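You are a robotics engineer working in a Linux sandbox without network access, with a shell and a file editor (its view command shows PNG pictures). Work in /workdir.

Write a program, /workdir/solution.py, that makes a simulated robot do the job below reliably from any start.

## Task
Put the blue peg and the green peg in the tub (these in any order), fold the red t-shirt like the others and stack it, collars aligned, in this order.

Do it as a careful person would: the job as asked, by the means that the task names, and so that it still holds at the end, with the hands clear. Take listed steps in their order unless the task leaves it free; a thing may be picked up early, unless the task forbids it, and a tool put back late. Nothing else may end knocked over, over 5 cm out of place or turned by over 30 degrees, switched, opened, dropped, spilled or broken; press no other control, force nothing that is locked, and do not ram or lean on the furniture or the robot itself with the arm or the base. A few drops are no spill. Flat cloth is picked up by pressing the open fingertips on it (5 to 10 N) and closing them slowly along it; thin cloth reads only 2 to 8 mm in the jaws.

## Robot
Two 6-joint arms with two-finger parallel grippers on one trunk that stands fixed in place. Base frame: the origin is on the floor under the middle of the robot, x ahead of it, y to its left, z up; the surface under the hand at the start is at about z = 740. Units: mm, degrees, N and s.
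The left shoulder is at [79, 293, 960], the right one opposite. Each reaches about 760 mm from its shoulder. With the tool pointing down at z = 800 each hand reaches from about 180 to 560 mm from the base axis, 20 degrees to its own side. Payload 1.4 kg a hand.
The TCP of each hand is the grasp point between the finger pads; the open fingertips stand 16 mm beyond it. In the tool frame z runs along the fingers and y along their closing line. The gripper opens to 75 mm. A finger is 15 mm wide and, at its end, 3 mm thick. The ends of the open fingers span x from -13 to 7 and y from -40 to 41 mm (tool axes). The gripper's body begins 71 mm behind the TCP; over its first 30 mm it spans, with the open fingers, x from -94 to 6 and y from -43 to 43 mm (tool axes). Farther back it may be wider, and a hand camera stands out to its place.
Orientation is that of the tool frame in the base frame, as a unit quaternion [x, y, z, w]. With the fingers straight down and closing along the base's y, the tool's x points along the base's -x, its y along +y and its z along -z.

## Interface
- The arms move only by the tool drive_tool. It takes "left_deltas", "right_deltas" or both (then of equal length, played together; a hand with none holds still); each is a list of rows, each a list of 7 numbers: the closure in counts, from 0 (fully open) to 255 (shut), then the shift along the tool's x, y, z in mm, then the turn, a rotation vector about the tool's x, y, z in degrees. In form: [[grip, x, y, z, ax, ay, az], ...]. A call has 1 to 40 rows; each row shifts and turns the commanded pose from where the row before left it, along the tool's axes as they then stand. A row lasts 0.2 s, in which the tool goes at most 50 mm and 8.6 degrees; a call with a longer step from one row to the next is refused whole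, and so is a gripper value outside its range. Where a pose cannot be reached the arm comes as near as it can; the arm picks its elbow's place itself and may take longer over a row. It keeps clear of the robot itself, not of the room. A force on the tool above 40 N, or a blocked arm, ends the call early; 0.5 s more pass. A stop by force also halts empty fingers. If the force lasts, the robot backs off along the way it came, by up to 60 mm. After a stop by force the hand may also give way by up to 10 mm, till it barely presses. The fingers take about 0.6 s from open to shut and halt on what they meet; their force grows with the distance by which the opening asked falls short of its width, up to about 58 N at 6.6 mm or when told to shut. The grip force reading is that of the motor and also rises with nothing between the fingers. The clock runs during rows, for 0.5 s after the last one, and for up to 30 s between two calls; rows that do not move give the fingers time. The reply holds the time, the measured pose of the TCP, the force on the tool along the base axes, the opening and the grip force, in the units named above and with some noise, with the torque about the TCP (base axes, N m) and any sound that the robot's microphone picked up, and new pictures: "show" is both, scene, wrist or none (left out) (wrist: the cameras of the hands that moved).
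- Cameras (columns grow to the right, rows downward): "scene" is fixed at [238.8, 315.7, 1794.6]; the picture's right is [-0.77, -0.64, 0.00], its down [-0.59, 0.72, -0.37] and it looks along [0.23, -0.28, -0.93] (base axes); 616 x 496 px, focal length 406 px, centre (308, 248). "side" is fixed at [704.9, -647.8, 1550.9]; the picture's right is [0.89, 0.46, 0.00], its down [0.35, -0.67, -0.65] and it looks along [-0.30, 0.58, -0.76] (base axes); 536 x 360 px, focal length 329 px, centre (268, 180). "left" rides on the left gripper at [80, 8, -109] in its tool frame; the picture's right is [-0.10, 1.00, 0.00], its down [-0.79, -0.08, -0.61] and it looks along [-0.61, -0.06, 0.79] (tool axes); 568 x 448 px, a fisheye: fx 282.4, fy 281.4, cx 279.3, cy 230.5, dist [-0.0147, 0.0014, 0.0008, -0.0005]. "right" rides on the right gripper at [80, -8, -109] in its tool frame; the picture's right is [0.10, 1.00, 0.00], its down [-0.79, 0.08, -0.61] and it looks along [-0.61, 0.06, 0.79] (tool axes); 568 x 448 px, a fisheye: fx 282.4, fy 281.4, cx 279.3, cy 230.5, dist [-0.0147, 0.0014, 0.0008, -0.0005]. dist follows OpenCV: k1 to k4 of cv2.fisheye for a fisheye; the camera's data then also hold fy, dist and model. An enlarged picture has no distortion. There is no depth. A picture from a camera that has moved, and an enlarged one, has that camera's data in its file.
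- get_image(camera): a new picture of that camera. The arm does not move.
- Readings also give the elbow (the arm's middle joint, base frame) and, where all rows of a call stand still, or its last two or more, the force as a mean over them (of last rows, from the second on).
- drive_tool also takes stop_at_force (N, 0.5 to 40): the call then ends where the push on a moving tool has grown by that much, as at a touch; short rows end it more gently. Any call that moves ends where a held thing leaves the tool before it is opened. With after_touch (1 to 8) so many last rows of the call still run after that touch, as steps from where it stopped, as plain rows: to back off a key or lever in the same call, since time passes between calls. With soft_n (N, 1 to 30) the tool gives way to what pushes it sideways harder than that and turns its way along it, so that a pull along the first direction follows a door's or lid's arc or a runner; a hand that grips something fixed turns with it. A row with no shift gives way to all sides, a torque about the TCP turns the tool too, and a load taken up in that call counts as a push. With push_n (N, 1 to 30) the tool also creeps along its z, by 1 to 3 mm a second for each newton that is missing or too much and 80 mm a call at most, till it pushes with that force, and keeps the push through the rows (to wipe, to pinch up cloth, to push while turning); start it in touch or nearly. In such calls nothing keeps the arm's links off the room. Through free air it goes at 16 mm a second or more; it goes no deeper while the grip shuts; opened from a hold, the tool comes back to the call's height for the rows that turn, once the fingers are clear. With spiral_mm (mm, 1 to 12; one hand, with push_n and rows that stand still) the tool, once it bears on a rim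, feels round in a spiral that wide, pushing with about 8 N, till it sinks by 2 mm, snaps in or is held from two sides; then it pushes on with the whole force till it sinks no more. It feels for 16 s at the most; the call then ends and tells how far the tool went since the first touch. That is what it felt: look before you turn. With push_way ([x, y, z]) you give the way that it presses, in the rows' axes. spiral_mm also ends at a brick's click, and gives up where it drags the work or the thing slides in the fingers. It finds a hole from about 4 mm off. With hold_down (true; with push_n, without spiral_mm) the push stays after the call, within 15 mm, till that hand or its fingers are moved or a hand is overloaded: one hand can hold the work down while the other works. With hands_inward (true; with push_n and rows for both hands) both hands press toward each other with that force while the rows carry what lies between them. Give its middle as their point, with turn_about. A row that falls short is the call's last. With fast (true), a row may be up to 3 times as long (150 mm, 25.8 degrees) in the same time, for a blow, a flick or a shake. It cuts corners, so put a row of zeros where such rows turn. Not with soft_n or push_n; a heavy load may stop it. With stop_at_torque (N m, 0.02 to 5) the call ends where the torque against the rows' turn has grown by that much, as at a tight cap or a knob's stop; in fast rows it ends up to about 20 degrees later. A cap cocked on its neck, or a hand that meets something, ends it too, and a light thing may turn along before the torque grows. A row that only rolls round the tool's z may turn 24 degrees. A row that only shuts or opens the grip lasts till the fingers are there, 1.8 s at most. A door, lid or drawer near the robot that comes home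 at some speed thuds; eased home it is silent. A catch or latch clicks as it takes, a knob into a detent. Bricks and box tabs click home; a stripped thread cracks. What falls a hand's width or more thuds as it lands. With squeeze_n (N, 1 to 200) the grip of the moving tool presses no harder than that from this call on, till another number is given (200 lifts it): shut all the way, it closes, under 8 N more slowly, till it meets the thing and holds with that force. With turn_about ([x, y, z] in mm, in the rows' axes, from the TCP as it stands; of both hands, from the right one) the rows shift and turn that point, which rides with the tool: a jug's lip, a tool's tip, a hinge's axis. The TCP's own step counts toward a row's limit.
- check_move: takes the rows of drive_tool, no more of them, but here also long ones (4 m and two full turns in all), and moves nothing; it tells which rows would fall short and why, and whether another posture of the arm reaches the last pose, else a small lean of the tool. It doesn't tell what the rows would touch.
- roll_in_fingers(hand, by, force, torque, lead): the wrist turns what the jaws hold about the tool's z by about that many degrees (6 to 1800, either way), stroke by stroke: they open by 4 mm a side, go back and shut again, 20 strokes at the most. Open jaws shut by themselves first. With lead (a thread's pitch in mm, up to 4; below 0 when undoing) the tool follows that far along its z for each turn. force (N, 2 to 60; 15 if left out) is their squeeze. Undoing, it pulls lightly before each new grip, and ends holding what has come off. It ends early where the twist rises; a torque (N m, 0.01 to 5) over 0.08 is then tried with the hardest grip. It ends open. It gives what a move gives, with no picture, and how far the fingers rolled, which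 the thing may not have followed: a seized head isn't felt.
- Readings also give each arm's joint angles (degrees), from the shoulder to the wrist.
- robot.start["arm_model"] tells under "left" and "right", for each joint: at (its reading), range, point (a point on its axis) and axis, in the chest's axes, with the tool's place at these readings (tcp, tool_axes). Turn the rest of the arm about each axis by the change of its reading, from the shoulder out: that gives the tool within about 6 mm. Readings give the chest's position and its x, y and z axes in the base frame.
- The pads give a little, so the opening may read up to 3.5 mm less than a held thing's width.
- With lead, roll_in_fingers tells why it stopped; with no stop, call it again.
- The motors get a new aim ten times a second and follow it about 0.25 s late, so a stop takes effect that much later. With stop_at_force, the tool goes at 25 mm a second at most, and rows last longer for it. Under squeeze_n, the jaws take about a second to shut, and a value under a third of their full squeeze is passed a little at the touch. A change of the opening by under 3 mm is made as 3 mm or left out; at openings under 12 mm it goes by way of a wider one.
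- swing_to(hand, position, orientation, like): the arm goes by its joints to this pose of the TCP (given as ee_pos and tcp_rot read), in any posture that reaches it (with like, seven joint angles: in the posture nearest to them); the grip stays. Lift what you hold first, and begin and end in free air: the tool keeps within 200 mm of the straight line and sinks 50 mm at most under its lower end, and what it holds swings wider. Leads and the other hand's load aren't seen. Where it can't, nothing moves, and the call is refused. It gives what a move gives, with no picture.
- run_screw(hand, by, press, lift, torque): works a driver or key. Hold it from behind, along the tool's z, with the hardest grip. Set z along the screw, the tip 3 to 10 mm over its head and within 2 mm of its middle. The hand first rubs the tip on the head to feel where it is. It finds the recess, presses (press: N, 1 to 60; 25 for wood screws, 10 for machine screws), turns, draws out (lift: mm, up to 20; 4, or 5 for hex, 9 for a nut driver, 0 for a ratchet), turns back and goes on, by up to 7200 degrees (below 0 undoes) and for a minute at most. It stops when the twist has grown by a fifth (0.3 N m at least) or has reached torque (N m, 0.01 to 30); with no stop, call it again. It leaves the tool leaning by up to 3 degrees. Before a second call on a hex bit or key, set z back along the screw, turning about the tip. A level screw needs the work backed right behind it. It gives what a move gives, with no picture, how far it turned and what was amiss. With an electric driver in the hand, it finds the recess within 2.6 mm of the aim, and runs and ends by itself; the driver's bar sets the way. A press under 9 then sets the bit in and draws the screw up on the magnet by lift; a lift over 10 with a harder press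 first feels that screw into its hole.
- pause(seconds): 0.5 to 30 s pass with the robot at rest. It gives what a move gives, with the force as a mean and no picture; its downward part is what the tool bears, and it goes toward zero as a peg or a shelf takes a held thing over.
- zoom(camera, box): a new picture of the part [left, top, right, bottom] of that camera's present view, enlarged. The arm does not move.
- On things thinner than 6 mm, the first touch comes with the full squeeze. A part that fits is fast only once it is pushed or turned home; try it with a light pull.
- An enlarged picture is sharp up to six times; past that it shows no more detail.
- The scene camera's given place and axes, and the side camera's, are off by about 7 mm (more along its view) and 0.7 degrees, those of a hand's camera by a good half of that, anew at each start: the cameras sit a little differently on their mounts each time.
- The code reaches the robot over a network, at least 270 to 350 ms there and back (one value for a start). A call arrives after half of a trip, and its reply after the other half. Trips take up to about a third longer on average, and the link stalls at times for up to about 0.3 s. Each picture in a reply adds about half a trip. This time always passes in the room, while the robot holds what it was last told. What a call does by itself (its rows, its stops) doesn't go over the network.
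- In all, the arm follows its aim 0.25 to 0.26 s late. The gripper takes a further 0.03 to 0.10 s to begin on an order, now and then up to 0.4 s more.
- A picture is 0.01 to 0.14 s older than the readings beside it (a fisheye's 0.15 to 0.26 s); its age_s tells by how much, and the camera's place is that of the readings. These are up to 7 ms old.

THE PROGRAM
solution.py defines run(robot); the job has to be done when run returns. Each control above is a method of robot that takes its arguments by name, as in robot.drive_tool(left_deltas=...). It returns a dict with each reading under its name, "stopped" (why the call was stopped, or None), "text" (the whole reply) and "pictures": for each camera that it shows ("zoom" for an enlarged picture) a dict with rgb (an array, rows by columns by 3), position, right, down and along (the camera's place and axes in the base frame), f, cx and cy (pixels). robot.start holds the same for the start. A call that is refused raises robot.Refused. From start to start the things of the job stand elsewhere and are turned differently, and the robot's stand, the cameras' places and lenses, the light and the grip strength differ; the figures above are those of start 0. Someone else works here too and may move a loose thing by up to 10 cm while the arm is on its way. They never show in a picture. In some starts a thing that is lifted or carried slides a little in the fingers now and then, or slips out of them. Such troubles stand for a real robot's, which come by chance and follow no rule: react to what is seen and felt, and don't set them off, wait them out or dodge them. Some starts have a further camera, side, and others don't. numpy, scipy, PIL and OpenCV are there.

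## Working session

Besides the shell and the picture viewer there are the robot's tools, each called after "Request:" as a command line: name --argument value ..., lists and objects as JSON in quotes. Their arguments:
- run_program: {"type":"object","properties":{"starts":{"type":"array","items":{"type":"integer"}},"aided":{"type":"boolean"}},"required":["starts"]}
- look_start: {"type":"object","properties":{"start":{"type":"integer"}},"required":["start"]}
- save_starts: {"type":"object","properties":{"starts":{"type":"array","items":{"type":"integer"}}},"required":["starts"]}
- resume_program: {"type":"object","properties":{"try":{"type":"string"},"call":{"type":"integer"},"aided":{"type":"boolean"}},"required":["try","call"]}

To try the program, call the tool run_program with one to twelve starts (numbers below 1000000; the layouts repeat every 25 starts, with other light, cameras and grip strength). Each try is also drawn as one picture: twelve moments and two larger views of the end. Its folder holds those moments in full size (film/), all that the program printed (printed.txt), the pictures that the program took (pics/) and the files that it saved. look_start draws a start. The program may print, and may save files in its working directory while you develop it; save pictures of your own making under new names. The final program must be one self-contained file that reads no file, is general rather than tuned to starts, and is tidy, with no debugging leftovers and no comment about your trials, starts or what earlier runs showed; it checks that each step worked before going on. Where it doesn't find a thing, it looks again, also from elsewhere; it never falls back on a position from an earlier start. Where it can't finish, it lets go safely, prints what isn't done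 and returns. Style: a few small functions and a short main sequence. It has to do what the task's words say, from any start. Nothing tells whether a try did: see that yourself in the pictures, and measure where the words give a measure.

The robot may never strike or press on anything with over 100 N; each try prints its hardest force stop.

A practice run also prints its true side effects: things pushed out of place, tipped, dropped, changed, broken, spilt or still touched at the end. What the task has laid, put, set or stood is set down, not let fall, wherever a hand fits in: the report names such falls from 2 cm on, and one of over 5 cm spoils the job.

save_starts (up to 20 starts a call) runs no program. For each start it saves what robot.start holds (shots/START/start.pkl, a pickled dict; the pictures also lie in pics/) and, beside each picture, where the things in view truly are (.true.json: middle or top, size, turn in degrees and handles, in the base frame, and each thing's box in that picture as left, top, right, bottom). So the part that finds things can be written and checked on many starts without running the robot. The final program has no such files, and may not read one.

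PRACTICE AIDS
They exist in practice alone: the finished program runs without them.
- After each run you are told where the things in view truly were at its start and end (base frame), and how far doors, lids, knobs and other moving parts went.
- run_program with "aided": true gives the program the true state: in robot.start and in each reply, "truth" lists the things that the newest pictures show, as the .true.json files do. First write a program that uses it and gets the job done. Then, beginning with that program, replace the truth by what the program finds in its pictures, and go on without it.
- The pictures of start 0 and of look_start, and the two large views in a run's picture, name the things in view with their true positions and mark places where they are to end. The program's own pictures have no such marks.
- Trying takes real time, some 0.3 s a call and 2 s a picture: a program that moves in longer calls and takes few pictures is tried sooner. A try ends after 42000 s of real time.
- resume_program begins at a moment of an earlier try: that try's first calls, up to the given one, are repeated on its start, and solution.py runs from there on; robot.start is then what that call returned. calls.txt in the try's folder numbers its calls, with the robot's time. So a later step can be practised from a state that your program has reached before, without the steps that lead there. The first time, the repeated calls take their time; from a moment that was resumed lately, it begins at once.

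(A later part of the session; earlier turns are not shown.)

```bash
cd /workdir/dev; cat dbg.py pegs.py e12.py mk.sh rep.sh sheet.py a5.py
```

```text
# ---- development helpers
import os,time,pickle
np.set_printoptions(precision=1,suppress=True,linewidth=200)
T0=time.time()
def say(*a):
    with open('log.txt','a') as f: print(f'[{time.time()-T0:5.0f}]',*a,file=f)
_move=Rig.move
def _logged(self,routes,step=35.0,tag='',**o):
    try: return _move(self,routes,step,**o)
    finally:
        r=self.reply
        odd=[l for l in r['text'].split('\n') if not l.startswith(('time_s','left_','right_','chest','left joints','right joints'))]
        if odd: say('TEXT',odd)
        for arm in routes:
            tip,fr=arm.pose()
            with open('lag.txt','a') as f: print(arm.name[0],round(tip[2]),arm.goal['press'],*np.degrees(np.r_[arm.q,arm.lead,arm.aim-arm.q]).round(2),file=f)
            say(f"{r['time_s']:6.1f}",tag,arm.name[0],'goal',arm.goal['tip'],'off',tip-arm.goal['tip'],'rot',np.degrees(turn_between(arm.goal['frame'],fr)),'F',np.array(r[arm.name+'_wrist_force']),'w',arm.width,r['stopped'] or '')
Rig.move=_logged
SIDECAM={}
def side_view(rig,c,rad,name=None):
    if 'p' not in SIDECAM:
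        try: SIDECAM['p']=rig.robot.start['pictures'].get('side') or rig.robot.get_image(camera='side')['pictures']['side']
        except Exception: SIDECAM['p']=rig.scene
    p=SIDECAM['p'];px=project(p,np.array([at(np.array(c[:2])+rad*along(a),z) for a in range(0,360,30) for z in (740,740+rad/2)]))
    size=np.array(p['rgb'].shape[1::-1]);box=np.r_[np.clip(px.min(0),0,size-20),np.clip(px.max(0),20,size)]
    return rig.robot.zoom(camera='scene' if p is rig.scene else 'side',box=[int(b) for b in box])['pictures']['zoom']
def ortho(p,z,c,rad,name,s=1.0):
    xs=np.arange(c[0]+rad,c[0]-rad,-s);ys=np.arange(c[1]+rad,c[1]-rad,-s)
    X=np.stack([*np.meshgrid(xs,ys,indexing='ij'),np.full((len(xs),len(ys)),z)],-1);uv=project(p,X).astype(np.float32)
    im=cv2.remap(np.ascontiguousarray(p['rgb'][:,:,::-1]),uv[...,0],uv[...,1],cv2.INTER_LINEAR)
    for x in range(0,1000,50):
        for y in range(-1000,1000,50): cv2.circle(im,(int((ys[0]-y)/s),int((xs[0]-x)/s)),1,(255,255,0) if x%100 or y%100 else (0,255,255),-1)
    cv2.imwrite(name+'.png',im)
def dump(rig,name,**extra):
    st=dict(scene_error=rig.scene_error.tolist(),arms={n:(a.joint_error.tolist(),a.camera_error.tolist(),a.command[0].tolist(),a.command[1].tolist(),float(a.goal['gap'])) for n,a in rig.arms.items()},parked=[a.name for a in rig.parked],t=rig.reply['time_s'],**extra)
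    with open('state_'+name+'.txt','w') as f: f.write(repr(st))
def restore(rig,st):
    rig.scene_error=np.array(st['scene_error'])
    for n,a in rig.arms.items():
        j,t,p,R,g=st['arms'][n];a.joint_error=np.array(j);a.camera_error=np.array(t);a.restart((np.array(p),np.array(R)),g)
    rig.parked={rig.arms[n] for n in st['parked']};rig.reply=rig.robot.start

def start_no(): return int(os.getcwd().split('start')[-1].split('_')[0])
def snap(rig,name,c,rad=300):
    rig.park(); p=rig.look(np.array(c),rad+40); ortho(p,CLOTH+4,c,rad,name,rad/300); side_view(rig,c,rad); return p

def run(robot):
    import traceback
    try: experiment(robot)
    except Exception: say('FAILED',traceback.format_exc()[-600:])

# ---------------------------------------------------------------- pegs

PEG_LENGTH, PEG_HEIGHT = 82.0, 15.0
TUB_SIZE, TUB_RIM, TUB_FLOOR = np.array([130.0, 100.0]), TABLE + 50, TABLE + 4
CARRY = TUB_RIM + 30
PEG_GAP, PEG_SQUEEZE = 50.0, 15
RELAY = np.array([400.0, 0.0])


def tint(picture, colour):
    r, g, b = channels(picture)
    own, other = (b, g) if colour == "blue" else (g, b)
    return (own - np.maximum(r, other)) / own


def find_peg(picture, colour):
    """Frame along the peg of this colour, or None."""
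    strength, best = tint(picture, colour), (2.0, None)
    for level in (0.35, 0.25, 0.17, 0.11):
        for pixels in contours(strength > level)[:10]:
            outline = on_plane(picture, pixels, TABLE + PEG_HEIGHT / 2)
            if len(outline) < 20:
                continue
            yaw = bearing(np.linalg.svd(outline - outline.mean(0), full_matrices=False)[2][0])
            frame, size = boxed(outline, yaw)
            solid = area(outline) / (size.prod() + 1)
            misfit = abs(size[0] - PEG_LENGTH) / 8 + abs(size[1] - 27) / 12 + max(0, 0.4 - solid) * 10
            if misfit < best[0] and 150 < frame.origin[0] < 850 and abs(frame.origin[1]) < 620:
                best = misfit, frame
    return best[1]


def find_tub(picture, centre=MIDDLE, radius=550):
    """Frame along the tub, known by its bright rim, or None."""
    rgb, places = top_view(picture, centre, radius + 90, TUB_RIM, 2.0)
    light = np.log(cv2.GaussianBlur(rgb.astype(np.float32), (0, 0), 0.7).min(2) + 10)
    seen = cv2.erode((rgb.max(2) > 12).astype(np.uint8), np.ones((7, 7)))
    slopes = np.dstack(np.gradient(light)) * seen[..., None]
    slopes = (slopes / (np.linalg.norm(slopes, axis=2, keepdims=True) + 0.03)).astype(np.float32)
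    grid = np.dstack(np.mgrid[-90:91:2, -90:91:2])
    best = 0.38, None
    for yaw in range(-180, 0, 3):
        corner = np.abs(Frame([0, 0], yaw).local(grid)) - TUB_SIZE / 2 + 20
        outside = np.linalg.norm(np.maximum(corner, 0), axis=2) + np.minimum(corner.max(2), 0) - 20
        rim = np.exp(-((outside + 1.5) / 3) ** 2) + 0.7 / (1 + np.exp(np.clip(outside, -30, 30)))
        pattern = np.dstack(np.gradient(rim)).astype(np.float32)
        match = cv2.matchTemplate(slopes, pattern, cv2.TM_CCORR) / np.linalg.norm(pattern, axis=2).sum()
        row, column = np.unravel_index(match.argmax(), match.shape)
        if match[row, column] > best[0]:
            best = match[row, column], Frame(places[row + 45, column + 45], yaw)
    say('tub',best[0])
    return best[1]


def same_place(a, b):
    return np.linalg.norm(a.origin - b.origin) < 15 and abs(wrap(a.yaw - b.yaw, 180)) < 15


def low_tip(xy, floor, frame, gap):
    """The fingertips' place at which the lower one just clears the floor."""
    return at(xy, floor + 2 + gap / 2 * abs(frame[2, 1]) + 8 * abs(frame[2, 0]))


def grip_axes(arm, xy, yaw):
    """Tool axes for working at a place, with the jaws closing across a direction."""
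    heading = bearing(xy - arm.base)
    return arm.least_lean([at(xy, TABLE), at(xy, CARRY)], heading + wrap(yaw - heading, 180), heading)


def check_held(arm):
    if arm.width < 6:
        raise Trouble("the peg is not in the jaws")


def take_peg(rig, arm, colour, peg):
    """Grip a peg across its middle and lift it. Gives its axis in the tool's frame."""
    rig.approach(arm, peg.origin)
    for _ in range(4):
        frame, expected = grip_axes(arm, peg.origin, peg.yaw), peg
        picture = rig.peek(arm, dict(tip=at(peg.origin, TABLE) - 85 * frame[:, 2], frame=frame, gap=PEG_GAP))
        peg = find_peg(picture, colour)
        if peg is None:
            raise Trouble(f"the {colour} peg is not where it was seen")
        say('peg',colour,peg.origin,round(peg.yaw),'was',expected.origin,round(expected.yaw))
        if same_place(peg, expected):
            break
    frame = grip_axes(arm, peg.origin, peg.yaw)
    on_cloth = np.mean(redness(dict(rgb=top_view(picture, peg.origin, 30, TABLE, 2.0)[0])) > 0.24) > 0.1
    floor = CLOTH + 3 if on_cloth else TABLE + 1
    tip = low_tip(peg.origin, floor, frame, PEG_GAP)
    rig.move({arm: [dict(tip=tip - 35 * frame[:, 2], frame=frame), dict(tip=tip + 8 * UP, step=10)]},tag='down')
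    miss = np.clip(arm.goal["tip"] - arm.pose()[0], -8, 8)
    rig.move({arm: [dict(tip=tip + miss, rows=2), dict(tip=low_tip(peg.origin, floor, frame, 22) + miss, gap=SHUT, rows=4),
                    dict(rows=3)]}, squeeze_n=PEG_SQUEEZE,tag='shut',show='wrist')
    rig.move({arm: [dict(tip=at(peg.origin, CARRY), step=20)]},tag='lift',show='wrist')
    check_held(arm)
    return frame.T @ at(along(peg.yaw), 0)


def set_down(rig, arm, tip):
    """Lower the held peg from above this place, let it go and rise again."""
    rig.move({arm: [dict(tip=at(tip, CARRY)), dict(rows=1), dict(tip=tip + 12 * UP, step=12)]},tag='lower',show='wrist')
    check_held(arm)
    tip = tip + np.clip(arm.goal["tip"] - arm.pose()[0], -8, 8)
    rig.move({arm: [dict(tip=tip, step=6), dict(rows=1), dict(gap=34.0, rows=2), dict(rows=2)]},tag='open',show='wrist')
    rig.move({arm: [dict(tip=at(tip, CARRY), step=15)]}, squeeze_n=200)


def pass_across(rig, colour, peg):
    """With the left hand, lay a peg where the right one can take it."""
    arm = rig.left
    take_peg(rig, arm, colour, peg)
    frame = spin(UP * np.radians(bearing(RELAY - arm.base) - bearing(peg.origin - arm.base))) @ arm.goal["frame"]
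    rig.move({arm: [dict(tip=at(RELAY, CARRY), frame=frame)]}, step=30)
    set_down(rig, arm, low_tip(RELAY, CLOTH + 2, frame, 34))
    rig.retreat(arm)


def tub_pose(arm, tub, floor, axis):
    """The lowest pose of the hand at which peg and fingers fit into the tub's opening."""
    fingers = np.array([[x, y * (20 + back / 4), -back] for back in range(0, 90, 5)
                        for x, y in product((7, -13 - 0.93 * back), (-1, 1))])
    peg = np.array([axis * end * PEG_LENGTH / 2 + [0, side, 0] for end, side in product((-1, 1), (-12, 12))])
    poses = []
    for turn in (0, -12, 12, -25, 25):
        frame = grip_axes(arm, tub.origin, tub.yaw + turn)
        points = np.r_[peg, fingers] @ frame.T
        for height in np.arange(floor + 5 - points[:, 2].min(), TUB_RIM, 2):
            box, size = boxed(points[height + points[:, 2] < TUB_RIM + 4, :2], tub.yaw)
            if (size < TUB_SIZE - 24).all():
                poses.append((at(tub.origin - box.origin, height), frame))
                break
    if not poses:
        raise Trouble("the hand does not fit into the tub")
    return min(poses, key=lambda pose: pose[0][2])


def lies_in(tub, picture, colour):
    rgb, places = top_view(picture, tub.origin, 80, TUB_FLOOR + PEG_HEIGHT, 1.0)
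    inside = (np.abs(tub.local(places)) < TUB_SIZE / 2).all(2) & (rgb.max(2) > 40)
    say('in tub',np.count_nonzero((tint(dict(rgb=rgb), colour) > 0.15) & inside))
    return np.count_nonzero((tint(dict(rgb=rgb), colour) > 0.15) & inside) > 200


def put_in_tub(rig, colour, peg, tub, floor):
    """With the right hand, lay a peg in the tub. Tells whether it is seen there."""
    arm = rig.right
    axis = take_peg(rig, arm, colour, peg)
    for _ in range(4):
        (tip, frame), expected = tub_pose(arm, tub, floor, axis), tub
        picture = rig.peek(arm, dict(tip=at(tip, CARRY + 25), frame=frame, step=30))
        check_held(arm)
        tub = find_tub(picture, tub.origin, 130) or find_tub(rig.look(tub.origin, 250), tub.origin, 150) or tub
        say('TUB',tub.origin,tub.yaw,'was',expected.origin,expected.yaw,'tip',tip,frame[:,2])
        if same_place(tub, expected):
            break
    set_down(rig, arm, tip + at(tub.origin - expected.origin, 0))
    picture = rig.peek(arm, dict(tip=at(tip, CARRY + 60) - 30 * frame[:, 2]))
    rig.retreat(arm)
    return lies_in(tub, picture, colour)


def stow_peg(rig, colour, floor):
    for _ in range(6):
        try:
            peg = rig.find(lambda picture: find_peg(picture, colour), f"the {colour} peg")
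            tub = rig.find(find_tub, "the tub")
            if (np.abs(tub.local(peg.origin)) < TUB_SIZE / 2 + 5).all():
                return
            if peg.origin[1] > 0 and np.linalg.norm(peg.origin - rig.right.base) > 520:
                pass_across(rig, colour, peg)
            elif put_in_tub(rig, colour, peg, tub, floor):
                return
        except Trouble as trouble:
            say('TROUBLE',trouble)
            let_go_safely(rig)
    raise Trouble(f"the {colour} peg is not in the tub")


def let_go_safely(rig):
    """Lower whatever a hand still holds, open it and park the arms."""
    for arm in rig.arms.values():
        if arm in rig.parked:
            continue
        try:
            if arm.goal["gap"] == SHUT and arm.width > 1.2:
                rig.move({arm: [dict(tip=at(arm.goal["tip"], TABLE + 10), press=0.0, step=10)]}, stop_at_force=12)
        except Trouble:
            pass
        try:
            rig.move({arm: [dict(gap=34.0, press=0.0, rows=3), dict(tip=at(arm.goal["tip"], max(arm.goal["tip"][2], CARRY)))]},
                     squeeze_n=200)
            rig.retreat(arm)
        except Trouble:
            rig.park(arm)
def yellowness(picture):
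    r, g, b = channels(picture)
    return (np.minimum(r, 1.3 * g) - b) / (r + b)
def experiment(robot):
    rig=Rig(robot)
    say('fit',calibrate(rig)); dump(rig,'cal')
    stow_peg(rig,'blue',TUB_FLOOR); stow_peg(rig,'green',TUB_FLOOR+12)
    p=rig.look(np.array([320.,-410]),260); c=centroid(on_plane(p,contours(yellowness(p)>0.28)[0],776)); a=rig.right
    rig.approach(a,c)
    for k in range(2):
        tip=at(c,990); p=rig.peek(a,dict(tip=tip,frame=a.least_lean([tip],-90,bearing(c-a.base)),gap=OPEN))
        o=on_plane(p,contours(yellowness(p)>0.28)[0],774); cc,size,turn=cv2.minAreaRect(o.astype(np.float32)); f,size=boxed(o,wrap(turn,90)); c=f.origin
        say('PILE',c,round(f.yaw,1),size); ortho(p,774,c,200,'o%d'%k)
    rig.retreat(a); side_view(rig,[600,-350],150)
#!/bin/bash
cd /workdir/dev; cat core.py "$@" > ../solution.py; python3 -m py_compile ../solution.py; date
#!/bin/bash
cd /workdir; n=$(ls runs | tail -1 | cut -c1-3); pat=${1:-'MISS|PACKET|Trouble:|Error'}
for d in $(ls -d runs/${n}_* | sort -V); do echo "== $d"; grep LOOK $d/log.txt | tail -1 | cut -c8-190; grep -E "$pat" $d/log.txt | cut -c8-170; done
import sys,glob,cv2,numpy as np,os
# sheet.py cols width glob...   (globs relative to /workdir/runs; 'L' = last run number)
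cols=int(sys.argv[1]);W=int(sys.argv[2]);last=sorted(os.listdir('/workdir/runs'))[-1][:3]
fs=[]
for g in sys.argv[3:]:
    g,*sl=g.split('@');f=sorted(glob.glob('/workdir/runs/'+(last+g[1:] if g[0]=='L' else g)))
    fs+=eval('f['+sl[0]+']') if sl else f
I=[cv2.imread(f) for f in fs];H=int(W*np.median([i.shape[0]/i.shape[1] for i in I]));O=[]
for f,i in zip(fs,I):
    s=min(W/i.shape[1],H/i.shape[0]);i=cv2.resize(i,None,fx=s,fy=s,interpolation=cv2.INTER_AREA)[:H,:W]
    i=cv2.copyMakeBorder(i,0,H-i.shape[0],0,W-i.shape[1],0);cv2.putText(i,f.split('runs/')[1].replace('pics/','').replace('_start','s')[:-4],(3,14),0,.5,(0,255,255),1);O.append(i)
while len(O)%cols:O.append(O[0]*0)
cv2.imwrite('/workdir/m0.png',np.vstack([np.hstack(O[k:k+cols]) for k in range(0,len(O),cols)]));print(len(fs))
import sys,glob,json,re
sys.path.insert(0,'/workdir/dev')
from core import *
np.set_printoptions(precision=0,suppress=True,linewidth=200)
def load(f,err=np.zeros(6)):
    j=json.load(open(f[:-4]+'.json')); p={k:(np.array(v) if isinstance(v,list) else v) for k,v in j.items()}; p['rgb']=cv2.imread(f)[:,:,::-1]
    return shifted(p,err[:3],spin(err[3:]))
if __name__=='__main__':
  for d in sorted(glob.glob('/workdir/runs/'+sys.argv[1]+'_*')):
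    err=np.array(eval(open(d+'/state_cal.txt').read())['scene_error'])
    P=[load(f,err) for f in sorted(glob.glob(d+'/pics/*zoom.png'))]; P=[p for p in P if np.linalg.norm(p['position']-P[0]['position'])<30]
    sh,loc=flat_shirt(on_plane(P[1],red_contour(P[1]),CLOTH)); L=loc[:,0].max(); print(d[-9:]); f=sh
    for i,p in enumerate(P[2:]):
        o=on_plane(p,red_contour(p),CLOTH+2); u,v=loc.T
        keep=((u<40)&(abs(v)<60))|((u>L-12)&(abs(v)<60))
        if i<2: keep|=v<0
        f=follow(f,loc[keep][::2],o); l=f.local(o)
        print(i,sh.local(f.origin),round(f.yaw-sh.yaw,1),*[np.array([ (s*l[abs(l[:,0]-u)<4,1]).max() for u in (35,100,160,220,280,340,400,430)]) for s in (1,-1)])
```

```bash
cd /workdir/dev; cat cloth.py e10.py
```

```text
# ---------------------------------------------------------------- cloth

WIDTH = 189.0
PILE = 782.0


def unit(vector):
    return vector / np.linalg.norm(vector)


def landmarks(local):
    u, v = local[:, 0], np.abs(local[:, 1])
    length = np.median(u[(u > 0.9 * u.max()) & (v < 120)])
    half = np.median(v[(u > 0.6 * length) & (u < 0.9 * length)])
    sleeve = np.c_[u, v][v > half + 15]
    upper, lower = sleeve[sleeve[:, 1].argmax()], sleeve[(sleeve @ [1, 0.3]).argmax()]
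    return length, half, upper, lower


def approach(rig, arm, xy):
    """Bring a parked arm over the table, short of a place."""
    if arm in rig.parked:
        heading = bearing(xy - arm.base)
        reach = np.clip(np.linalg.norm(xy - arm.base), 300, 380)
        rig.swing(arm, at(arm.base + reach * along(heading), 900), attitude(heading))


def retreat(rig, *arms):
    routes = {}
    for arm in arms:
        offset = arm.goal["tip"][:2] - arm.base
        reach, heading = np.clip(np.linalg.norm(offset), 280, 400), bearing(offset)
        if len(arms) > 1:
            heading = np.clip(heading, -20, 20)
        routes[arm] = [dict(tip=at(arm.base + reach * along(heading), 880), frame=attitude(heading))]
    rig.move(routes, step=45, tag='retreat')
    rig.park(*arms)


def tilted(frame, outward, degrees):
    """The tool leant over so that its fingers point in, against the outward direction."""
    return spin(np.cross(at(outward, 0), UP) * -np.radians(degrees)) @ frame


def jaw_goal(inner, outward, frame, gap, floor, thick, most):
    """One fingertip on the cloth at inner, the other one on the floor outward of it."""
    tilt = min(np.degrees(np.arcsin(min(1, thick / max(gap, 1)))), most)
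    reach = at(outward * np.cos(np.radians(tilt)), -np.sin(np.radians(tilt))) * gap / 2
    tip = at(inner + reach[:2], floor - reach[2] + 7 * abs(frame[2, 0]))
    return dict(tip=tip, frame=tilted(frame, outward, tilt), gap=gap)


def pinch(rig, grips, gap=62.0, press=2.0, thick=0.0, most=0.0, floor=TABLE + 2):
    """grips: arm -> (inner finger's place, outward direction, frame)."""
    def goals(gap, lift=0.0, **more):
        return {arm: jaw_goal(*grip, gap, floors[arm] + lift, thick, most) | more for arm, grip in grips.items()}

    def go(*stages, **options):
        rig.move({arm: [stage[arm] for stage in stages] for arm in grips}, **options)

    floors = dict.fromkeys(grips, floor)
    for arm, grip in grips.items():
        approach(rig, arm, grip[0])
    go(goals(gap, 55), goals(gap, 22), tag='hover')
    go(goals(gap, step=8), goals(gap, press=5.0, rows=2), tag='feel', show='wrist')
    floors = {arm: floor + np.clip(arm.pose()[0][2] - arm.goal["tip"][2], -8, 8) for arm in grips}
    go(*[goals(gap * share, press=press) for share in np.linspace(7 / 8, 0, 8)], goals(0, rows=2), goals(0, press=0.0),
       tag='shut', show='wrist')
    return all(arm.width > 1.2 for arm in grips)


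def grip_edges(rig, edges, bite=42.0, gap=62.0, **options):
    """edges: arm -> (place on the cloth's edge, outward direction, frame). Gives the depth of the grip."""
    for _ in range(3):
        if pinch(rig, {arm: (edge - bite * out, out, frame) for arm, (edge, out, frame) in edges.items()}, gap, **options):
            return bite
        say('MISSED')
        rig.move({arm: [dict(gap=30.0, rows=2), dict(tip=arm.goal["tip"] + UP * 30)] for arm in edges})
        bite, gap = bite + 7, min(gap + 7, OPEN)
    raise Trouble("the cloth would not be pinched")


def arc(start, end, rise, first, last, count=10):
    keys = []
    for share in np.linspace(0, 1, count + 1)[1:]:
        tip = start + (end - start) * (1 - np.cos(np.pi * share)) / 2 + UP * rise * np.sin(np.pi * share)
        keys.append(dict(tip=tip, frame=first @ spin(turn_between(first, last) * share), step=25))
    return keys


def let_go(rig, wipes, gap=26.0, rise=4.0):
    """Open, and stroke the gathered edge flat along the given way."""
    routes = {}
    for arm, wipe in wipes.items():
        end = arm.goal["tip"] + at(wipe, rise)
        back = unit(arm.base - end[:2]) * 30
        routes[arm] = [dict(gap=gap, rows=2), dict(rows=2), dict(tip=end, step=12), dict(tip=end + at(back / 3, 25), step=15),
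                       dict(tip=end + at(back, 55))]
    rig.move(routes, tag='release')


def yellowness(picture):
    r, g, b = cv2.split(cv2.GaussianBlur(picture["rgb"].astype(np.float32), (0, 0), 0.8) + 4)
    return (np.minimum(r, 1.3 * g) - b) / (r + b)


def box_frame(outline, yaw):
    """Centre frame and size of the smallest rectangle round an outline, headed near yaw."""
    centre, size, turn = cv2.minAreaRect(outline.astype(np.float32))
    frame = Frame(centre, yaw + wrap(turn - yaw, 90))
    return frame, np.ptp(frame.local(outline), axis=0)

class Shirt:
    def __init__(self,rig):
        p=rig.look(np.array([440.,0]),400); self.frame,self.flat=flat_shirt(on_plane(p,red_contour(p),CLOTH))
        self.length,self.half,self.upper,self.lower=landmarks(self.flat); self.folded=[]; self.n=0
        self.outline=self.frame.origin+self.flat@self.frame.axes
        say(self.frame.origin,self.frame.yaw,self.length,self.half,self.upper,self.lower)
    def marks(self):
        u,v=self.flat.T
        keep=((u<30)&(abs(v)<62))|((u>self.length-10)&(abs(v)<50))
        if len(self.folded)<2: return self.flat[keep|(v*self.folded[0]<0)][::2]
        return np.r_[self.flat[keep][::2],self.edge[::2]]
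    def look(self,rig):
        p=snap(rig,'o%d'%self.n,self.frame.world(225,0),270); self.outline=on_plane(p,red_contour(p),CLOTH+2)
        self.frame=follow(self.frame,self.marks(),self.outline); l=self.frame.local(self.outline)
        if len(self.folded)==1: self.edge=l[(l[:,1]*self.folded[0]>50)&(l[:,0]>40)&(l[:,0]<self.length-30)]
        say('LOOK',self.frame.origin,round(self.frame.yaw,1),*[np.array([int((s*l[abs(l[:,0]-u)<4,1]).max()) for u in (35,100,160,220,280,340,400,425)]) for s in (1,-1)])
        dump(rig,'o%d'%self.n); self.n+=1

def fold_sleeve(rig,sh,s,arm,P):
    W=lambda u,v: sh.frame.world(u,v*s); D=lambda d: W(*d)-W(0,0); vf=WIDTH/2
    mid=(sh.upper+sh.lower)/2; e=unit(sh.lower-sh.upper); n=np.array([-e[1],e[0]]); n*=np.sign(n[1]); a=bearing(n)
    lo=sh.frame.local(sh.outline)*[1,s]; k=lo[lo[:,1].argmax()]
    f0=attitude(sh.frame.yaw+s*(a-90)); f1=attitude(sh.frame.yaw-s*(a-90))
    g=mid-n*grip_edges(rig,{arm:(W(*(mid+k-sh.upper)),D(n),f0)})
    rig.move({arm:arc(arm.goal['tip'],at(W(g[0],2*vf-g[1]+P['short']),CLOTH+14),0.85*(g[1]-vf),f0,f1)},tag='sleeve',show='wrist')
    let_go(rig,{arm:D(n*[1,-1])*P['wipe']}); retreat(rig,arm)

def fold_hem(rig,sh,s,arm,P):
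    W=lambda u,v: sh.frame.world(u,v*s); D=lambda d: W(*d)-W(0,0); vf=WIDTH/2
    lo=sh.frame.local(sh.outline)*[1,s]; lo=lo[lo[:,0]>250]; k=lo[(lo@[0.6,1.]).argmax()]
    def side_point(d):
        c=lo[abs(np.linalg.norm(lo-k,axis=1)-d)<4]; return c[(c@[-1,0.3]).argmax()]
    E=side_point(P['back']); e=unit(side_point(15)-side_point(65)); turn=np.clip(bearing(e)*0.6,-5,20); n=along(90+turn)
    yaw0=sh.frame.yaw+s*turn; say('corner',k,E,bearing(e))
    p0=arm.least_pitch([at(W(*(E-42*n)),CLOTH),at(W(*E),CLOTH+50)],yaw0) or 46
    end=W(sh.length-P['back'],2*vf-(sh.half-42)-P['more']); yaw1=sh.frame.yaw-s*10
    p1=arm.least_pitch([at(end+D([0,-P['wipe']]),CLOTH+20)],yaw1) or 46; say('pitch',p0,p1)
    f0,f1=attitude(yaw0,p0),attitude(yaw1,max(p0,p1))
    grip_edges(rig,{arm:(W(*E),D(n),f0)})
    rig.move({arm:arc(arm.goal['tip'],at(end,CLOTH+12),P['rise'],f0,f1,8)},tag='hem',show='wrist')
    let_go(rig,{arm:D([0,-P['wipe']])},rise=P['wrise']); retreat(rig,arm)

def packet(rig,name,c,yaw,z=TABLE+14):
    p=snap(rig,name,c,200); o=on_plane(p,red_contour(p),z); f,size=box_frame(o,yaw); say('PACKET',f.origin,round(f.yaw,1),size,'fill',round(area(o)/size.prod(),2)); dump(rig,name)
    return f,size


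def fold_collar(rig,sh,P):
    F=sh.frame; lo=F.local(sh.outline); arms=list(rig.arms.values())
    V={a:(lo[(lo[:,0]>35)&(lo[:,0]<60),1]*SIDE[a.name]).max()-P['margin'] for a in arms}
    ue={a:lo[abs(lo[:,1]-V[a]*SIDE[a.name])<4,0].min() for a in arms}; say('shoulders',np.array(list(ue.values())),np.array(list(V.values())))
    fr=lambda a,pitch,roll=0: attitude(F.yaw-90*SIDE[a.name],pitch,roll*SIDE[a.name])
    for a in arms: approach(rig,a,F.world(100,230*SIDE[a.name]))
    rig.move({a:[dict(tip=at(F.world(60,100*SIDE[a.name]),840),frame=fr(a,24))] for a in arms})
    bite=grip_edges(rig,{a:(F.world(ue[a],V[a]*SIDE[a.name]),-F.axes[0],fr(a,24)) for a in arms},bite=P['cbite'],gap=P['cbite']+14)
    ug=np.mean(list(ue.values()))+bite
    key=lambda a,u,h,pitch,roll=0: dict(tip=at(F.world(u+ue[a]+bite-ug,(V[a]+P['spread'])*SIDE[a.name]),TABLE+h),frame=fr(a,pitch,roll),step=25)
    rig.move({a:[key(a,ug,60,24),key(a,ug-10,P['h'],30)] for a in arms},tag='lift'); side_view(rig,F.world(150,0),330)
    p=rig.look(F.world(280,0),220); l=F.local(on_plane(p,red_contour(p),CLOTH)); hem=l[abs(l[:,1])<50,0].max(); say('hem',hem)
    r=sh.length/2-ug+P['over']; uf=hem-sh.length/2; b=P['bulge']
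    K={a:[key(a,uf+r*np.sin(t)*(1-b*np.sin(2*t)),30+(r-22)*np.cos(t)*(1-b*np.sin(2*t)),30-6*t/1.57,P['croll']*t/1.57) for t in np.linspace(0.2,np.pi/2,7)] for a in arms}
    rig.move(K,tag='lay',show='wrist')
    let_go(rig,{a:np.zeros(2) for a in arms},rise=0); retreat(rig,*arms)


def lean(out,tilt,roll=0.0):
    return tilted(attitude(wrap(bearing(out)+90,180)),out,tilt)@spin([0,0,-np.sign(out[1])*np.radians(roll)])

def scoop_goal(xy,floor,out,tilt,gap,held=None,**more):
    t=np.radians(tilt); g=gap if held is None else held
    return dict(tip=at(xy,floor+3*np.sin(t))+at(-out*np.cos(t),np.sin(t))*g/2,frame=lean(out,tilt),gap=gap,**more)

def scoop(rig,edges,depth,tilt,gap,held,clear):
    floors=dict.fromkeys(edges,TABLE)
    def G(s,z,gap=gap,**m): return {a:scoop_goal(E-out*s,floors[a]+z,out,tilt,gap,**m) for a,(E,out) in edges.items()}
    def go(*st,**o): rig.move({a:[g[a] for g in st] for a in edges},**o)
    for a,(E,out) in edges.items(): approach(rig,a,E+out*120+[50,0])
    go(G(-20,90),G(-20,20),G(-20,0,step=8),G(-20,0,press=4.,rows=2),tag='feel',show='wrist')
    floors={a:TABLE+np.clip(a.pose()[0][2]-a.goal['tip'][2],-8,12) for a in edges}
    go(G(-20,10,press=0.),G(-16,clear,step=4),G(depth,clear,step=7),G(depth,clear),tag='slide',show='wrist')
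    go(G(depth,clear,0.,held=held,rows=6),G(depth,clear,0.,held=held,rows=3),tag='shut',show='wrist',squeeze_n=25)

def scoop_collar(rig,sh,P):
    F=sh.frame; lo=F.local(sh.outline); arms=list(rig.arms.values()); us=P['us']; depth=P['cdepth']
    V={a:(lo[abs(lo[:,0]-us)<8,1]*SIDE[a.name]).max() for a in arms}; say('shoulders',np.array(list(V.values())))
    out=lambda a,splay: along(F.yaw+SIDE[a.name]*(90-splay))
    scoop(rig,{a:(F.world(us+5,V[a]*SIDE[a.name]),out(a,15)) for a in arms},depth,66,40.,5,P['clear'])
    key=lambda a,u,h,tilt,roll,splay: dict(tip=at(F.world(u,(V[a]-depth+P['spread'])*SIDE[a.name]),TABLE+h),frame=lean(out(a,splay),tilt,roll),step=25)
    rig.move({a:[key(a,us,50,66,15,15),key(a,us,P['h'],66,70,10)] for a in arms},tag='lift',show='wrist'); side_view(rig,F.world(150,0),330)
    p=rig.look(F.world(280,0),220); l=F.local(on_plane(p,red_contour(p),CLOTH)); hem=l[abs(l[:,1])<50,0].max(); say('hem',hem)
    r=sh.length/2-us+P['over']; uf=hem-sh.length/2; b=P['bulge']
    K={a:[key(a,uf+r*np.sin(t)*(1-b*np.sin(2*t)),30+(r-22)*np.cos(t)*(1-b*np.sin(2*t)),66-21*(t/1.57)**2,70+(P['roll']-70)*t/1.57,10*(1-t/1.57)) for t in np.linspace(0.2,np.pi/2,7)] for a in arms}
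    rig.move(K,tag='lay',show='wrist'); side_view(rig,F.world(150,0),250)
    rig.move({a:[dict(gap=24.,rows=2),dict(rows=2),dict(tip=a.goal['tip']-a.goal['frame'][:,2]*45,step=12),dict(tip=a.goal['tip']-a.goal['frame'][:,2]*100+UP*30),dict(frame=lean(out(a,0),30))] for a in arms},tag='release',squeeze_n=200)
    retreat(rig,*arms)

def carry(rig,f,size,pile,P):
    a=rig.right; d=P['d']; depth=P['depth']; tilt=P['tilt']; n0=-f.axes[1]; n1=-pile.axes[1]; E=f.world(d,-size[1]/2)
    scoop(rig,{a:(E,n0)},depth,tilt,50.,10,P['clear'])
    start=E-n0*depth; r=size[1]-depth; end=pile.world(d,-size[1]/2+depth); H=P['H']; edge=end-n1*r
    last=max(t for t in range(15,46,3) if t==15 or all(a.reaches(at(end+n1*k,z),lean(n1,t)) for k,z in ((0,PILE+10),(55,PILE+15),(30,PILE+70))))
    B=[start,start+n0*50,edge-n1*70,edge]; K=[scoop_goal(start+n0*8,TABLE+30,n0,tilt,0.,10,step=12)]
    for t in np.linspace(0,1,7)[1:]:
        xy=(1-t)**3*B[0]+3*t*(1-t)**2*B[1]+3*t*t*(1-t)*B[2]+t**3*B[3]; n=unit(n0*(1-t)+n1*t)
        K.append(scoop_goal(xy,np.interp(t,[0,.5,1],[775,PILE+H*0.55,PILE+H*0.85]),n,tilt+(P['top']-tilt)*t,0.,10,step=20))
    rig.move({a:K},tag='drag',show='wrist'); rig.look(pile.origin+[0,100],250)
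    K=[scoop_goal(edge+n1*r*np.cos(t),PILE+20+(H-20)*np.sin(t)/np.sin(1.28)*(1-P['cb']*np.sin(2*t)),n1,last+(P['top']-last)*t/1.28,0.,10,step=15) for t in np.linspace(1.28,0,8)]
    rig.move({a:K[:3]},tag='lay',show='wrist'); rig.look(pile.origin+[0,50],220); side_view(rig,pile.origin+[0,50],250)
    rig.move({a:K[3:]},tag='lay',show='wrist'); rig.look(pile.origin,200)
    rig.move({a:[scoop_goal(end,PILE+10,n1,last,0.,10,step=8),scoop_goal(end,PILE+10,n1,last,32.,rows=3),dict(rows=2),scoop_goal(end+n1*(depth+12),PILE+12,n1,last,32.,step=10),dict(tip=at(end+n1*30,860),frame=lean(n1,0))]},tag='release',squeeze_n=200)
    retreat(rig,a)

def experiment(robot):
    rig=Rig(robot); V=start_no()//25%8
    P=dict(order='hs',short=15,wipe=35,wrise=10,back=75,more=-2,rise=55,cbite=42,h=255,croll=-15,margin=13,spread=8,bulge=0.1,over=5,
           C='pinch',us=42,cdepth=28,roll=92,d=-15,depth=36,tilt=68,clear=1.,H=145,top=20,cb=0.05)
    P.update([{},dict(back=95,C='scoop',H=125),dict(back=95,more=6,croll=-15,h=275,H=165,top=12,clear=0.),dict(more=6,C='scoop',spread=3,top=15,clear=0.),
              dict(back=85,wipe=45,wrise=14,C='scoop',us=34,roll=88,cdepth=34,H=110,clear=2.),dict(back=85,rise=80,cbite=38,h=275,spread=12,H=130,top=25,d=0),
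              dict(back=115,more=6,C='scoop',spread=12,h=235,d=-30),dict(back=75,more=-8,wipe=50,croll=-10,h=275,bulge=0.03,H=155,top=15)][V])
    say('fit',calibrate(rig),P); dump(rig,'cal'); sh=Shirt(rig)
    p=rig.look(np.array([320.,-410]),260); pile,size=box_frame(on_plane(p,contours(yellowness(p)>0.28)[0],PILE-6),5); say('pile',pile.origin,pile.yaw,size)
    for s,arm in ((1,rig.left),(-1,rig.right)):
        sh.folded.append(s)
        for part in P['order']:
            (fold_sleeve if part=='s' else fold_hem)(rig,sh,s,arm,P); sh.look(rig)
    (fold_collar if P['C']=='pinch' else scoop_collar)(rig,sh,P)
    f,size=packet(rig,'o4',sh.frame.world(170,0),sh.frame.yaw)
    carry(rig,f,size,pile,P)
    packet(rig,'o5',pile.origin,pile.yaw,PILE+12)
```

View /workdir/start0/pics/000_scene.png

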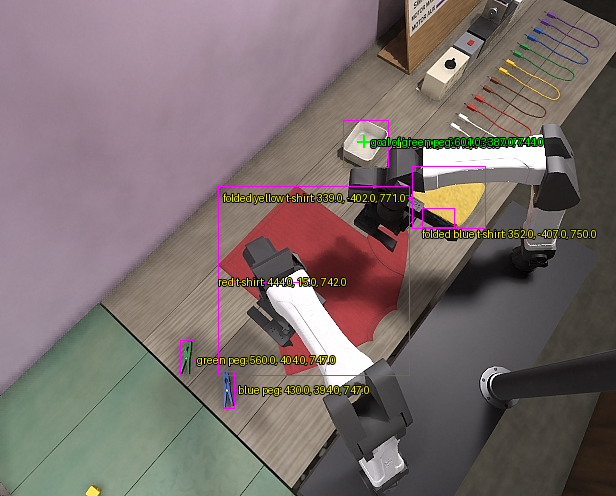

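```bash
cd /workdir; ls runs | tail -40; ls runs/$(ls runs | tail -1); python3 dev/sheet.py 4 380 '01[0-3]_start18*/o[2345].png' ; nproc; free -g
```

```text
006_start77
007_start102
007_start127
007_start2
007_start27
007_start52
007_start77
008_start2
009_start2
010_start0
010_start100
010_start125
010_start25
010_start50
010_start75
011_start108
011_start133
011_start33
011_start58
011_start8
011_start83
012_start108
012_start133
012_start158
012_start183
012_start33
012_start58
012_start8
012_start83
013_start183
014_start1
014_start10
014_start11
014_start12
014_start2
014_start3
014_start4
014_start5
014_start6
014_start9
calls.txt
film
film.png
lag.txt
log.txt
pics
printed.txt
solution.py
state_cal.txt
4
2
               total        used        free      shared  buff/cache   available
Mem:               3           0           3           0           0           3
Swap:              0           0           0
```

View /workdir/m0.png

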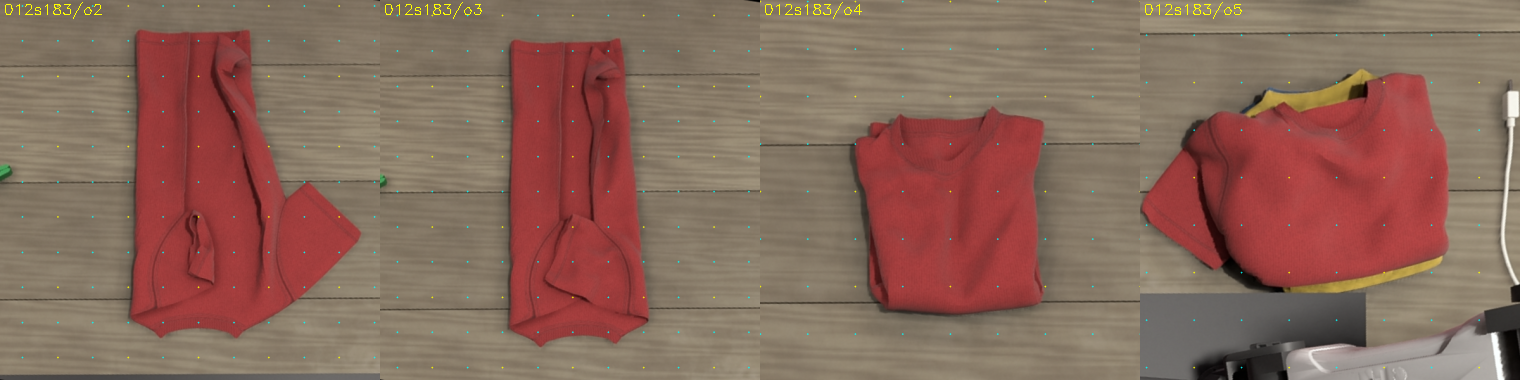

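```bash
cd /workdir; cat runs/012_start183/log.txt | cut -c1-200 | head -80; cat runs/012_start183/calls.txt | cut -c1-100 | tail -60; ls runs/013_start183; cat runs/013_start183/calls.txt | head -3 | cut -c1-200
```

```text
[   19]    8.0  l goal [392.  227.4 850. ] off [ 0.8 -0.6 -1.7] rot [-0.1 -0.1 -0.3] F [0.8 0.3 2.4] w 75.0 
[   25]   10.6  l goal [548. 137. 810.] off [-3.1  3.1  0.9] rot [-0.3  0.6 -0.1] F [-9.4  3.  -0.5] w 75.0 
[   31]   13.0  l goal [434.5  29.7 810. ] off [-2.4 -2.  -7.6] rot [0.2 0.3 0. ] F [ 6.5 -5.2  0. ] w 75.0 
[   36]   15.6  l goal [ 345.4 -146.3  810. ] off [-3.   0.1  1.7] rot [0.3 0.2 0.3] F [-2.   1.7  0.4] w 75.0 
[   43]   18.4  l goal [272.3  59.6 830. ] off [ 1.5 -4.  -1.5] rot [-0.4 -0.7  0.3] F [ 2.3 -3.3 -0.9] w 75.0 
[   50]   21.4  l goal [315.9 162.5 880. ] off [-3.5  0.3 -0.3] rot [ 0.   0.5 -0. ] F [ 0.4 -0.4 -3. ] w 75.0 
[   63]   27.8  r goal [ 420.9 -231.7  850. ] off [ 2.2 -1.  -2.3] rot [-0.1 -0.1  0.7] F [-0.6 -0.3  1.7] w 75.0 
[   69]   30.5  r goal [ 564.3 -122.5  810. ] off [ 6.7  1.4 10.4] rot [-0.5 -1.4  0.6] F [-4.1 -1.9  0.7] w 75.0 
[   75]   32.9  r goal [438.2 -30.2 810. ] off [-2.  -0.6 -9.5] rot [ 0.3  1.3 -0.3] F [ 5.5  3.3 -1.4] w 75.0 
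[   82]   35.6  r goal [327.8 133.2 810. ] off [-1.6  0.3  1.8] rot [-0.2 -0.4 -0.4] F [-5.  -8.3 -0.5] w 75.0 
[   89]   38.4  r goal [281.1 -80.2 830. ] off [0.8 1.3 0.4] rot [ 0.3 -0.4 -0.6] F [ 4.   3.8 -0.4] w 75.0 
[   97]   41.2  r goal [ 337.3 -176.8  880. ] off [-2.6  0.8  2.2] rot [-0.1 -0.   0. ] F [-0.5  0.4 -2.3] w 75.0 
[  104] fit 0.6095744278154822 {'order': 'hs', 'short': 15, 'wipe': 50, 'wrise': 10, 'back': 75, 'more': -8, 'rise': 55, 'cbite': 42, 'h': 275, 'croll': -10, 'margin': 13, 'spread': 8, 'bulge': 0.03, 
[  108] [206.5 -16.2] 3.8000000000000003 442.5870059011318 162.80279744938946 [110.6 256.1] [198.9 200.2]
[  110] pile [ 286.8 -442.7] 14.153264045715332 [218.5 181.3]
[  110] corner [440.7 162.4] [362.8 162.6] 0.6388205048221183
[  110] pitch 12 24
[  120]   50.6 hover l goal [558.5 159.  765.5] off [-2.3 -2.9  0.4] rot [-0.3  0.4  0.4] F [ 0.8 -0.2  2.2] w 61.9 
[  135]   52.4 feel l goal [558.5 159.  743.5] off [-4.6 -1.7 -9.9] rot [-0.3  0.6  0.2] F [-4.8  1.5  5.3] w 61.9 
[  236]   55.6 shut l goal [560.8 128.1 735.5] off [1.  1.4 4.3] rot [ 0.1  0.1 -0.4] F [-9.9  4.3  1.7] w 3.4 
[  316]   58.2 hem l goal [568.3  84.2 756. ] off [ -7.6   7.2 -11.7] rot [-0.9  2.2 -0.4] F [ 8.2 -3.4 -2. ] w 3.4 
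[  383]   61.9 release l goal [545.   48.1 821. ] off [ 4.9  0.  -1.8] rot [-0.  -0.3 -0.6] F [ 8.9 -4.5  1.7] w 26.0 
[  388]   64.0 retreat l goal [414.9 115.7 880. ] off [ 0.5 -1.5 -0.5] rot [-0.3  0.1 -0.6] F [ 4.8 -3.  -0.3] w 26.0 
[  397] LOOK [213.5  -8.8] 4.9 [103 195 232 179 111  89  80  79] [132 251 228 164 163 162 162 162]
[  407]   71.3 hover l goal [379.8 207.8 764. ] off [-5.1 -0.7 -1.4] rot [0.6 1.1 0.4] F [ 0.5 -0.9  1.1] w 62.4 
[  426]   73.1 feel l goal [379.8 207.8 742. ] off [ 0.5 -1.1 -6.8] rot [ 0.  -0.1  0.5] F [-0.5 -0.3  4.7] w 62.4 
[  537]   76.3 shut l goal [365.6 180.3 735.2] off [ 8.3 11.   0.8] rot [-2.7  0.1 -0.3] F [4.7 0.9 5.9] w 3.4 
[  760]   80.7 sleeve l goal [344.4  13.9 758. ] off [0.4 0.8 1. ] rot [0.2 0.2 1. ] F [0.4 0.9 2.3] w 3.4 
[  870]   84.3 release l goal [353.8  -4.3 817. ] off [-2.   0.5 -1. ] rot [-0.5  0.4 -0.4] F [ 3.8 -3.8 -0.5] w 25.8 
[  878]   87.8 retreat l goal [337.8  12.3 880. ] off [-1.8  1.6 -3.5] rot [ 0.1  1.  -1.4] F [-0.1 -0.1 -2.1] w 25.8 
[  887] LOOK [214.1  -3.8] 4.1 [90 92 87 83 80 77 79 80] [122 251 227 165 164 163 162 161]
[  887] corner [442.7 159. ] [364.  162.5] -1.786271152974764
[  887] pitch 20 28
[  899]   96.4 hover r goal [ 587.7 -129.2  766.4] off [-0.2  5.  -1.8] rot [-0.2 -0.3  0.1] F [1.7 0.6 1.9] w 60.9 
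[  918]   98.3 feel r goal [ 587.7 -129.2  744.4] off [-1.9  3.7 -1.9] rot [-0.1 -0.  -0.8] F [-1.9 -0.1  8.4] w 60.9 
[  986]  101.7 shut r goal [584.9 -98.3 742.4] off [-0.1 -5.9  2.5] rot [0.8 0.4 0.8] F [-7.7 -3.2  0.3] w 3.4 
[ 1032]  104.3 hem r goal [586.1 -53.7 756. ] off [ 0.4 -5.9  4.8] rot [0.4 0.5 0.6] F [ 0.4 -0.1  2.5] w 3.4 
[ 1163]  112.9 release r goal [556.5 -18.7 821. ] off [7.  1.3 1.2] rot [-0.2 -1.2  1. ] F [8.7 4.4 0.4] w 26.2 
[ 1166]  114.9 retreat r goal [ 408.  -102.7  880. ] off [ 0.4  2.6 -1.3] rot [ 0.3 -0.2  0. ] F [5.8 3.8 0.5] w 26.2 
[ 1173] LOOK [227.6  -2. ] 1.6 [98 91 86 85 81 77 78 77] [117 196 221 161 100  86  83  82]
[ 1181]  122.2 hover r goal [ 416.7 -191.6  764. ] off [-7.9  1.  -1.7] rot [-0.8  1.1 -0.7] F [-0.4  0.8  2. ] w 61.9 
[ 1198]  124.1 feel r goal [ 416.7 -191.6  742. ] off [2.  3.1 0. ] rot [ 0.1 -0.7 -0.7] F [1.8 0.9 9. ] w 61.9 
[ 1271]  127.3 shut r goal [ 399.4 -165.8  742. ] off [ 4.3 -8.4  1.2] rot [1.4 0.6 0.8] F [5.  0.  3.4] w 3.1 
[ 1366]  131.5 sleeve r goal [360.2  -9.5 758. ] off [ 0.  -1.4  2. ] rot [-0.1  0.  -0.7] F [ 1.2 -1.   1.9] w 3.1 
[ 1445]  135.1 release r goal [364.7  12.  817. ] off [ 0.4  0.4 -2.9] rot [0.4 0.2 0.7] F [ 5.9  3.8 -0.9] w 26.2 
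[ 1457]  138.3 retreat r goal [339.5 -13.8 880. ] off [-2.1 -2.  -4.4] rot [-0.1  1.3  1.2] F [ 1.4  1.7 -2.2] w 26.2 
[ 1466] LOOK [232.  -7.] 2.6 [96 91 88 86 82 77 76 76] [101  97  94  91  86  84  82  79]
[ 1466] shoulders [20.  22.5] [83.  88.9]
[ 1484]  149.6  l goal [287.4  95.6 840. ] off [1.8 2.3 1.1] rot [-0.4  0.3 -0.8] F [ 4.2 -3.3  0.4] w 25.8 
[ 1484]  149.6  r goal [ 296.4 -104.2  840. ] off [ 0.6 -1.4  1.4] rot [0.3 0.2 1. ] F [4.1 1.2 0.3] w 26.2 
[ 1489]  151.2 hover l goal [262.2  77.4 766.8] off [-1.2  3.5 -5.2] rot [ 0.2  0.4 -0.5] F [ 1.4 -0.1  2.5] w 56.3 
[ 1489]  151.2 hover r goal [272.5 -94.2 766.8] off [-2.7 -2.4 -3. ] rot [-0.3  0.5  0.9] F [ 0.2 -0.7  1.6] w 56.1 
[ 1520]  153.0 feel l goal [262.2  77.4 744.8] off [ 0.1  1.9 -3.3] rot [-0.3  0.4 -0.4] F [-0.5  1.5  7.8] w 56.3 
[ 1520]  153.0 feel r goal [272.5 -94.2 744.8] off [-0.3 -1.4 -0.2] rot [ 0.1  0.2 -0.1] F [-0.2 -1.7 10.9] w 55.9 
[ 1650]  156.4 shut l goal [290.2  78.7 741.5] off [-5.2 -3.   0.7] rot [ 1.2 -0.2 -0. ] F [-4.4  0.8  3.6] w 3.6 
[ 1650]  156.4 shut r goal [300.4 -92.9 744.7] off [-5.6  3.1  1.7] rot [-1.4 -0.3 -0.1] F [-5.1 -0.8  3.6] w 4.0 
[ 1776]  160.0 lift l goal [ 279.8   86.2 1015. ] off [ 1.1 -4.1  1.3] rot [-0.7 -0.8  1.5] F [-0.8 -1.6 -3. ] w 3.6 
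[ 1776]  160.0 lift r goal [ 290.8 -101.4 1015. ] off [0.6 3.6 2.7] rot [ 0.4 -0.8 -1. ] F [-0.5  1.7 -2.9] w 4.0 
[ 1803] hem 242.50004222936053
[ 1930]  165.2 lay l goal [410.7  92.1 770. ] off [ 3.  -5.  -0.6] rot [-0.4 -0.4  1.2] F [-6.   1.4  0.4] w 3.6 
[ 1930]  165.2 lay r goal [421.6 -95.5 770. ] off [0.3 6.6 1.1] rot [ 0.  -0.9 -1.2] F [-6.  -0.8  1.5] w 4.0 
[ 2006]  168.8 release l goal [384.9 107.4 825. ] off [-4.1 -1.5  0.9] rot [ 0.8  0.2 -0.3] F [ 4.1 -2.3 -0.8] w 25.4 
[ 2006]  168.8 release r goal [ 395.5 -110.2  825. ] off [-3.4  1.7 -1.2] rot [-0.7  0.5  0.7] F [ 4.3  2.8 -1.6] w 26.0 
[ 2024]  172.3 retreat l goal [414.9 170.9 880. ] off [-2.  -1.6  1.8] rot [0.  0.4 0.3] F [-6.2  2.4 -1.2] w 25.4 
[ 2024]  172.3 retreat r goal [ 422.2 -168.1  880. ] off [-2.   1.5  1.1] rot [-0.2  0.4 -0.1] F [-7.4 -1.9 -2.2] w 26.0 
[ 2036] PACKET [376.4  -4.6] 4.5 [211.5 198. ] fill 0.85
[ 2049]  184.2 feel r goal [ 370. -115.  766.] off [ 0.7  1.7 -0.7] rot [0.1 0.1 0.3] F [-3.8  0.3  5.9] w 49.8 
[ 2071]  187.8 slide r goal [365.6 -59.2 766.3] off [-0.2 -1.7  0.6] rot [-0.9 -0.2  0.8] F [ 4.3 -1.6 -3.1] w 50.0 
[ 2133]  190.6 shut r goal [366.2 -66.7 747.7] off [0.2 2.7 2.3] rot [-0.3  0.4 -0.4] F [-2.5  0.6  2.5] w 7.6 
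[ 2287]  196.4 drag r goal [ 246.9 -345.7  915.8] off [0.8 5.1 1.3] rot [-0.7 -0.3 -0.5] F [ 0.1  1.3 -3.9] w 7.3 
[ 2368]  199.5 lay r goal [ 271.1 -441.7  910.6] off [-1.6  4.6 -0.4] rot [-0.7  0.6 -0.1] F [-3.8  4.  -2. ] w 7.3 
[ 2486]  203.5 lay r goal [ 286.6 -503.1  805.3] off [ 0.4 -0.1  2.6] rot [ 0.3  0.4 -0.4] F [-2.8  3.5  1.6] w 7.3 
[ 2583]  208.6 release r goal [ 295.  -536.6  860. ] off [ 1.9 -1.7  1.8] rot [ 0.2 -0.6  0.6] F [ 3.7 -4.8 -0.9] w 31.7 
[ 2589]  211.4 retreat r goal [ 295.  -536.6  880. ] off [0.2 1.6 0.8] rot [ 0.1  0.5 -1.3] F [-3.6  4.4 -1.4] w 31.7 
[ 2593] PACKET [ 272.4 -389.7] 12.6 [192.6 312.5] fill 0.78
34 73.1 s drive_tool
35 76.3 s drive_tool
36 80.7 s drive_tool
37 84.3 s drive_tool
38 87.8 s drive_tool
39 90.2 s swing_to
40 90.5 s zoom
41 91.0 s zoom
42 93.5 s swing_to
43 96.4 s drive_tool
44 98.3 s drive_tool
45 101.7 s drive_tool
46 104.3 s drive_tool
47 112.9 s drive_tool
48 114.9 s drive_tool
49 117.2 s swing_to
50 117.5 s zoom
51 118.1 s zoom
52 120.4 s swing_to
53 122.2 s drive_tool
54 124.1 s drive_tool
55 127.3 s drive_tool
56 131.5 s drive_tool
57 135.1 s drive_tool
58 138.3 s drive_tool
59 140.7 s swing_to
60 141.0 s zoom
61 141.5 s zoom
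62 143.8 s swing_to
63 145.9 s swing_to
64 149.6 s drive_tool
65 151.2 s drive_tool
66 153.0 s drive_tool
67 156.4 s drive_tool
68 160.0 s drive_tool
69 160.3 s zoom
70 160.8 s zoom
71 165.2 s drive_tool
72 168.8 s drive_tool
73 172.3 s drive_tool
74 174.4 s swing_to
75 176.6 s swing_to
76 177.0 s zoom
77 177.5 s zoom
78 179.7 s swing_to
79 184.2 s drive_tool
80 187.8 s drive_tool
81 190.6 s drive_tool
82 196.4 s drive_tool
83 196.9 s zoom
84 199.5 s drive_tool
85 200.0 s zoom
86 200.5 s zoom
87 203.5 s drive_tool
88 204.0 s zoom
89 208.6 s drive_tool
90 211.4 s drive_tool
91 212.9 s swing_to
92 213.2 s zoom
93 213.7 s zoom
calls.txt
film
film.png
log.txt
pics
printed.txt
solution.py
1 1.3 s swing_to
2 3.7 s swing_to
3 5.8 s swing_to
```

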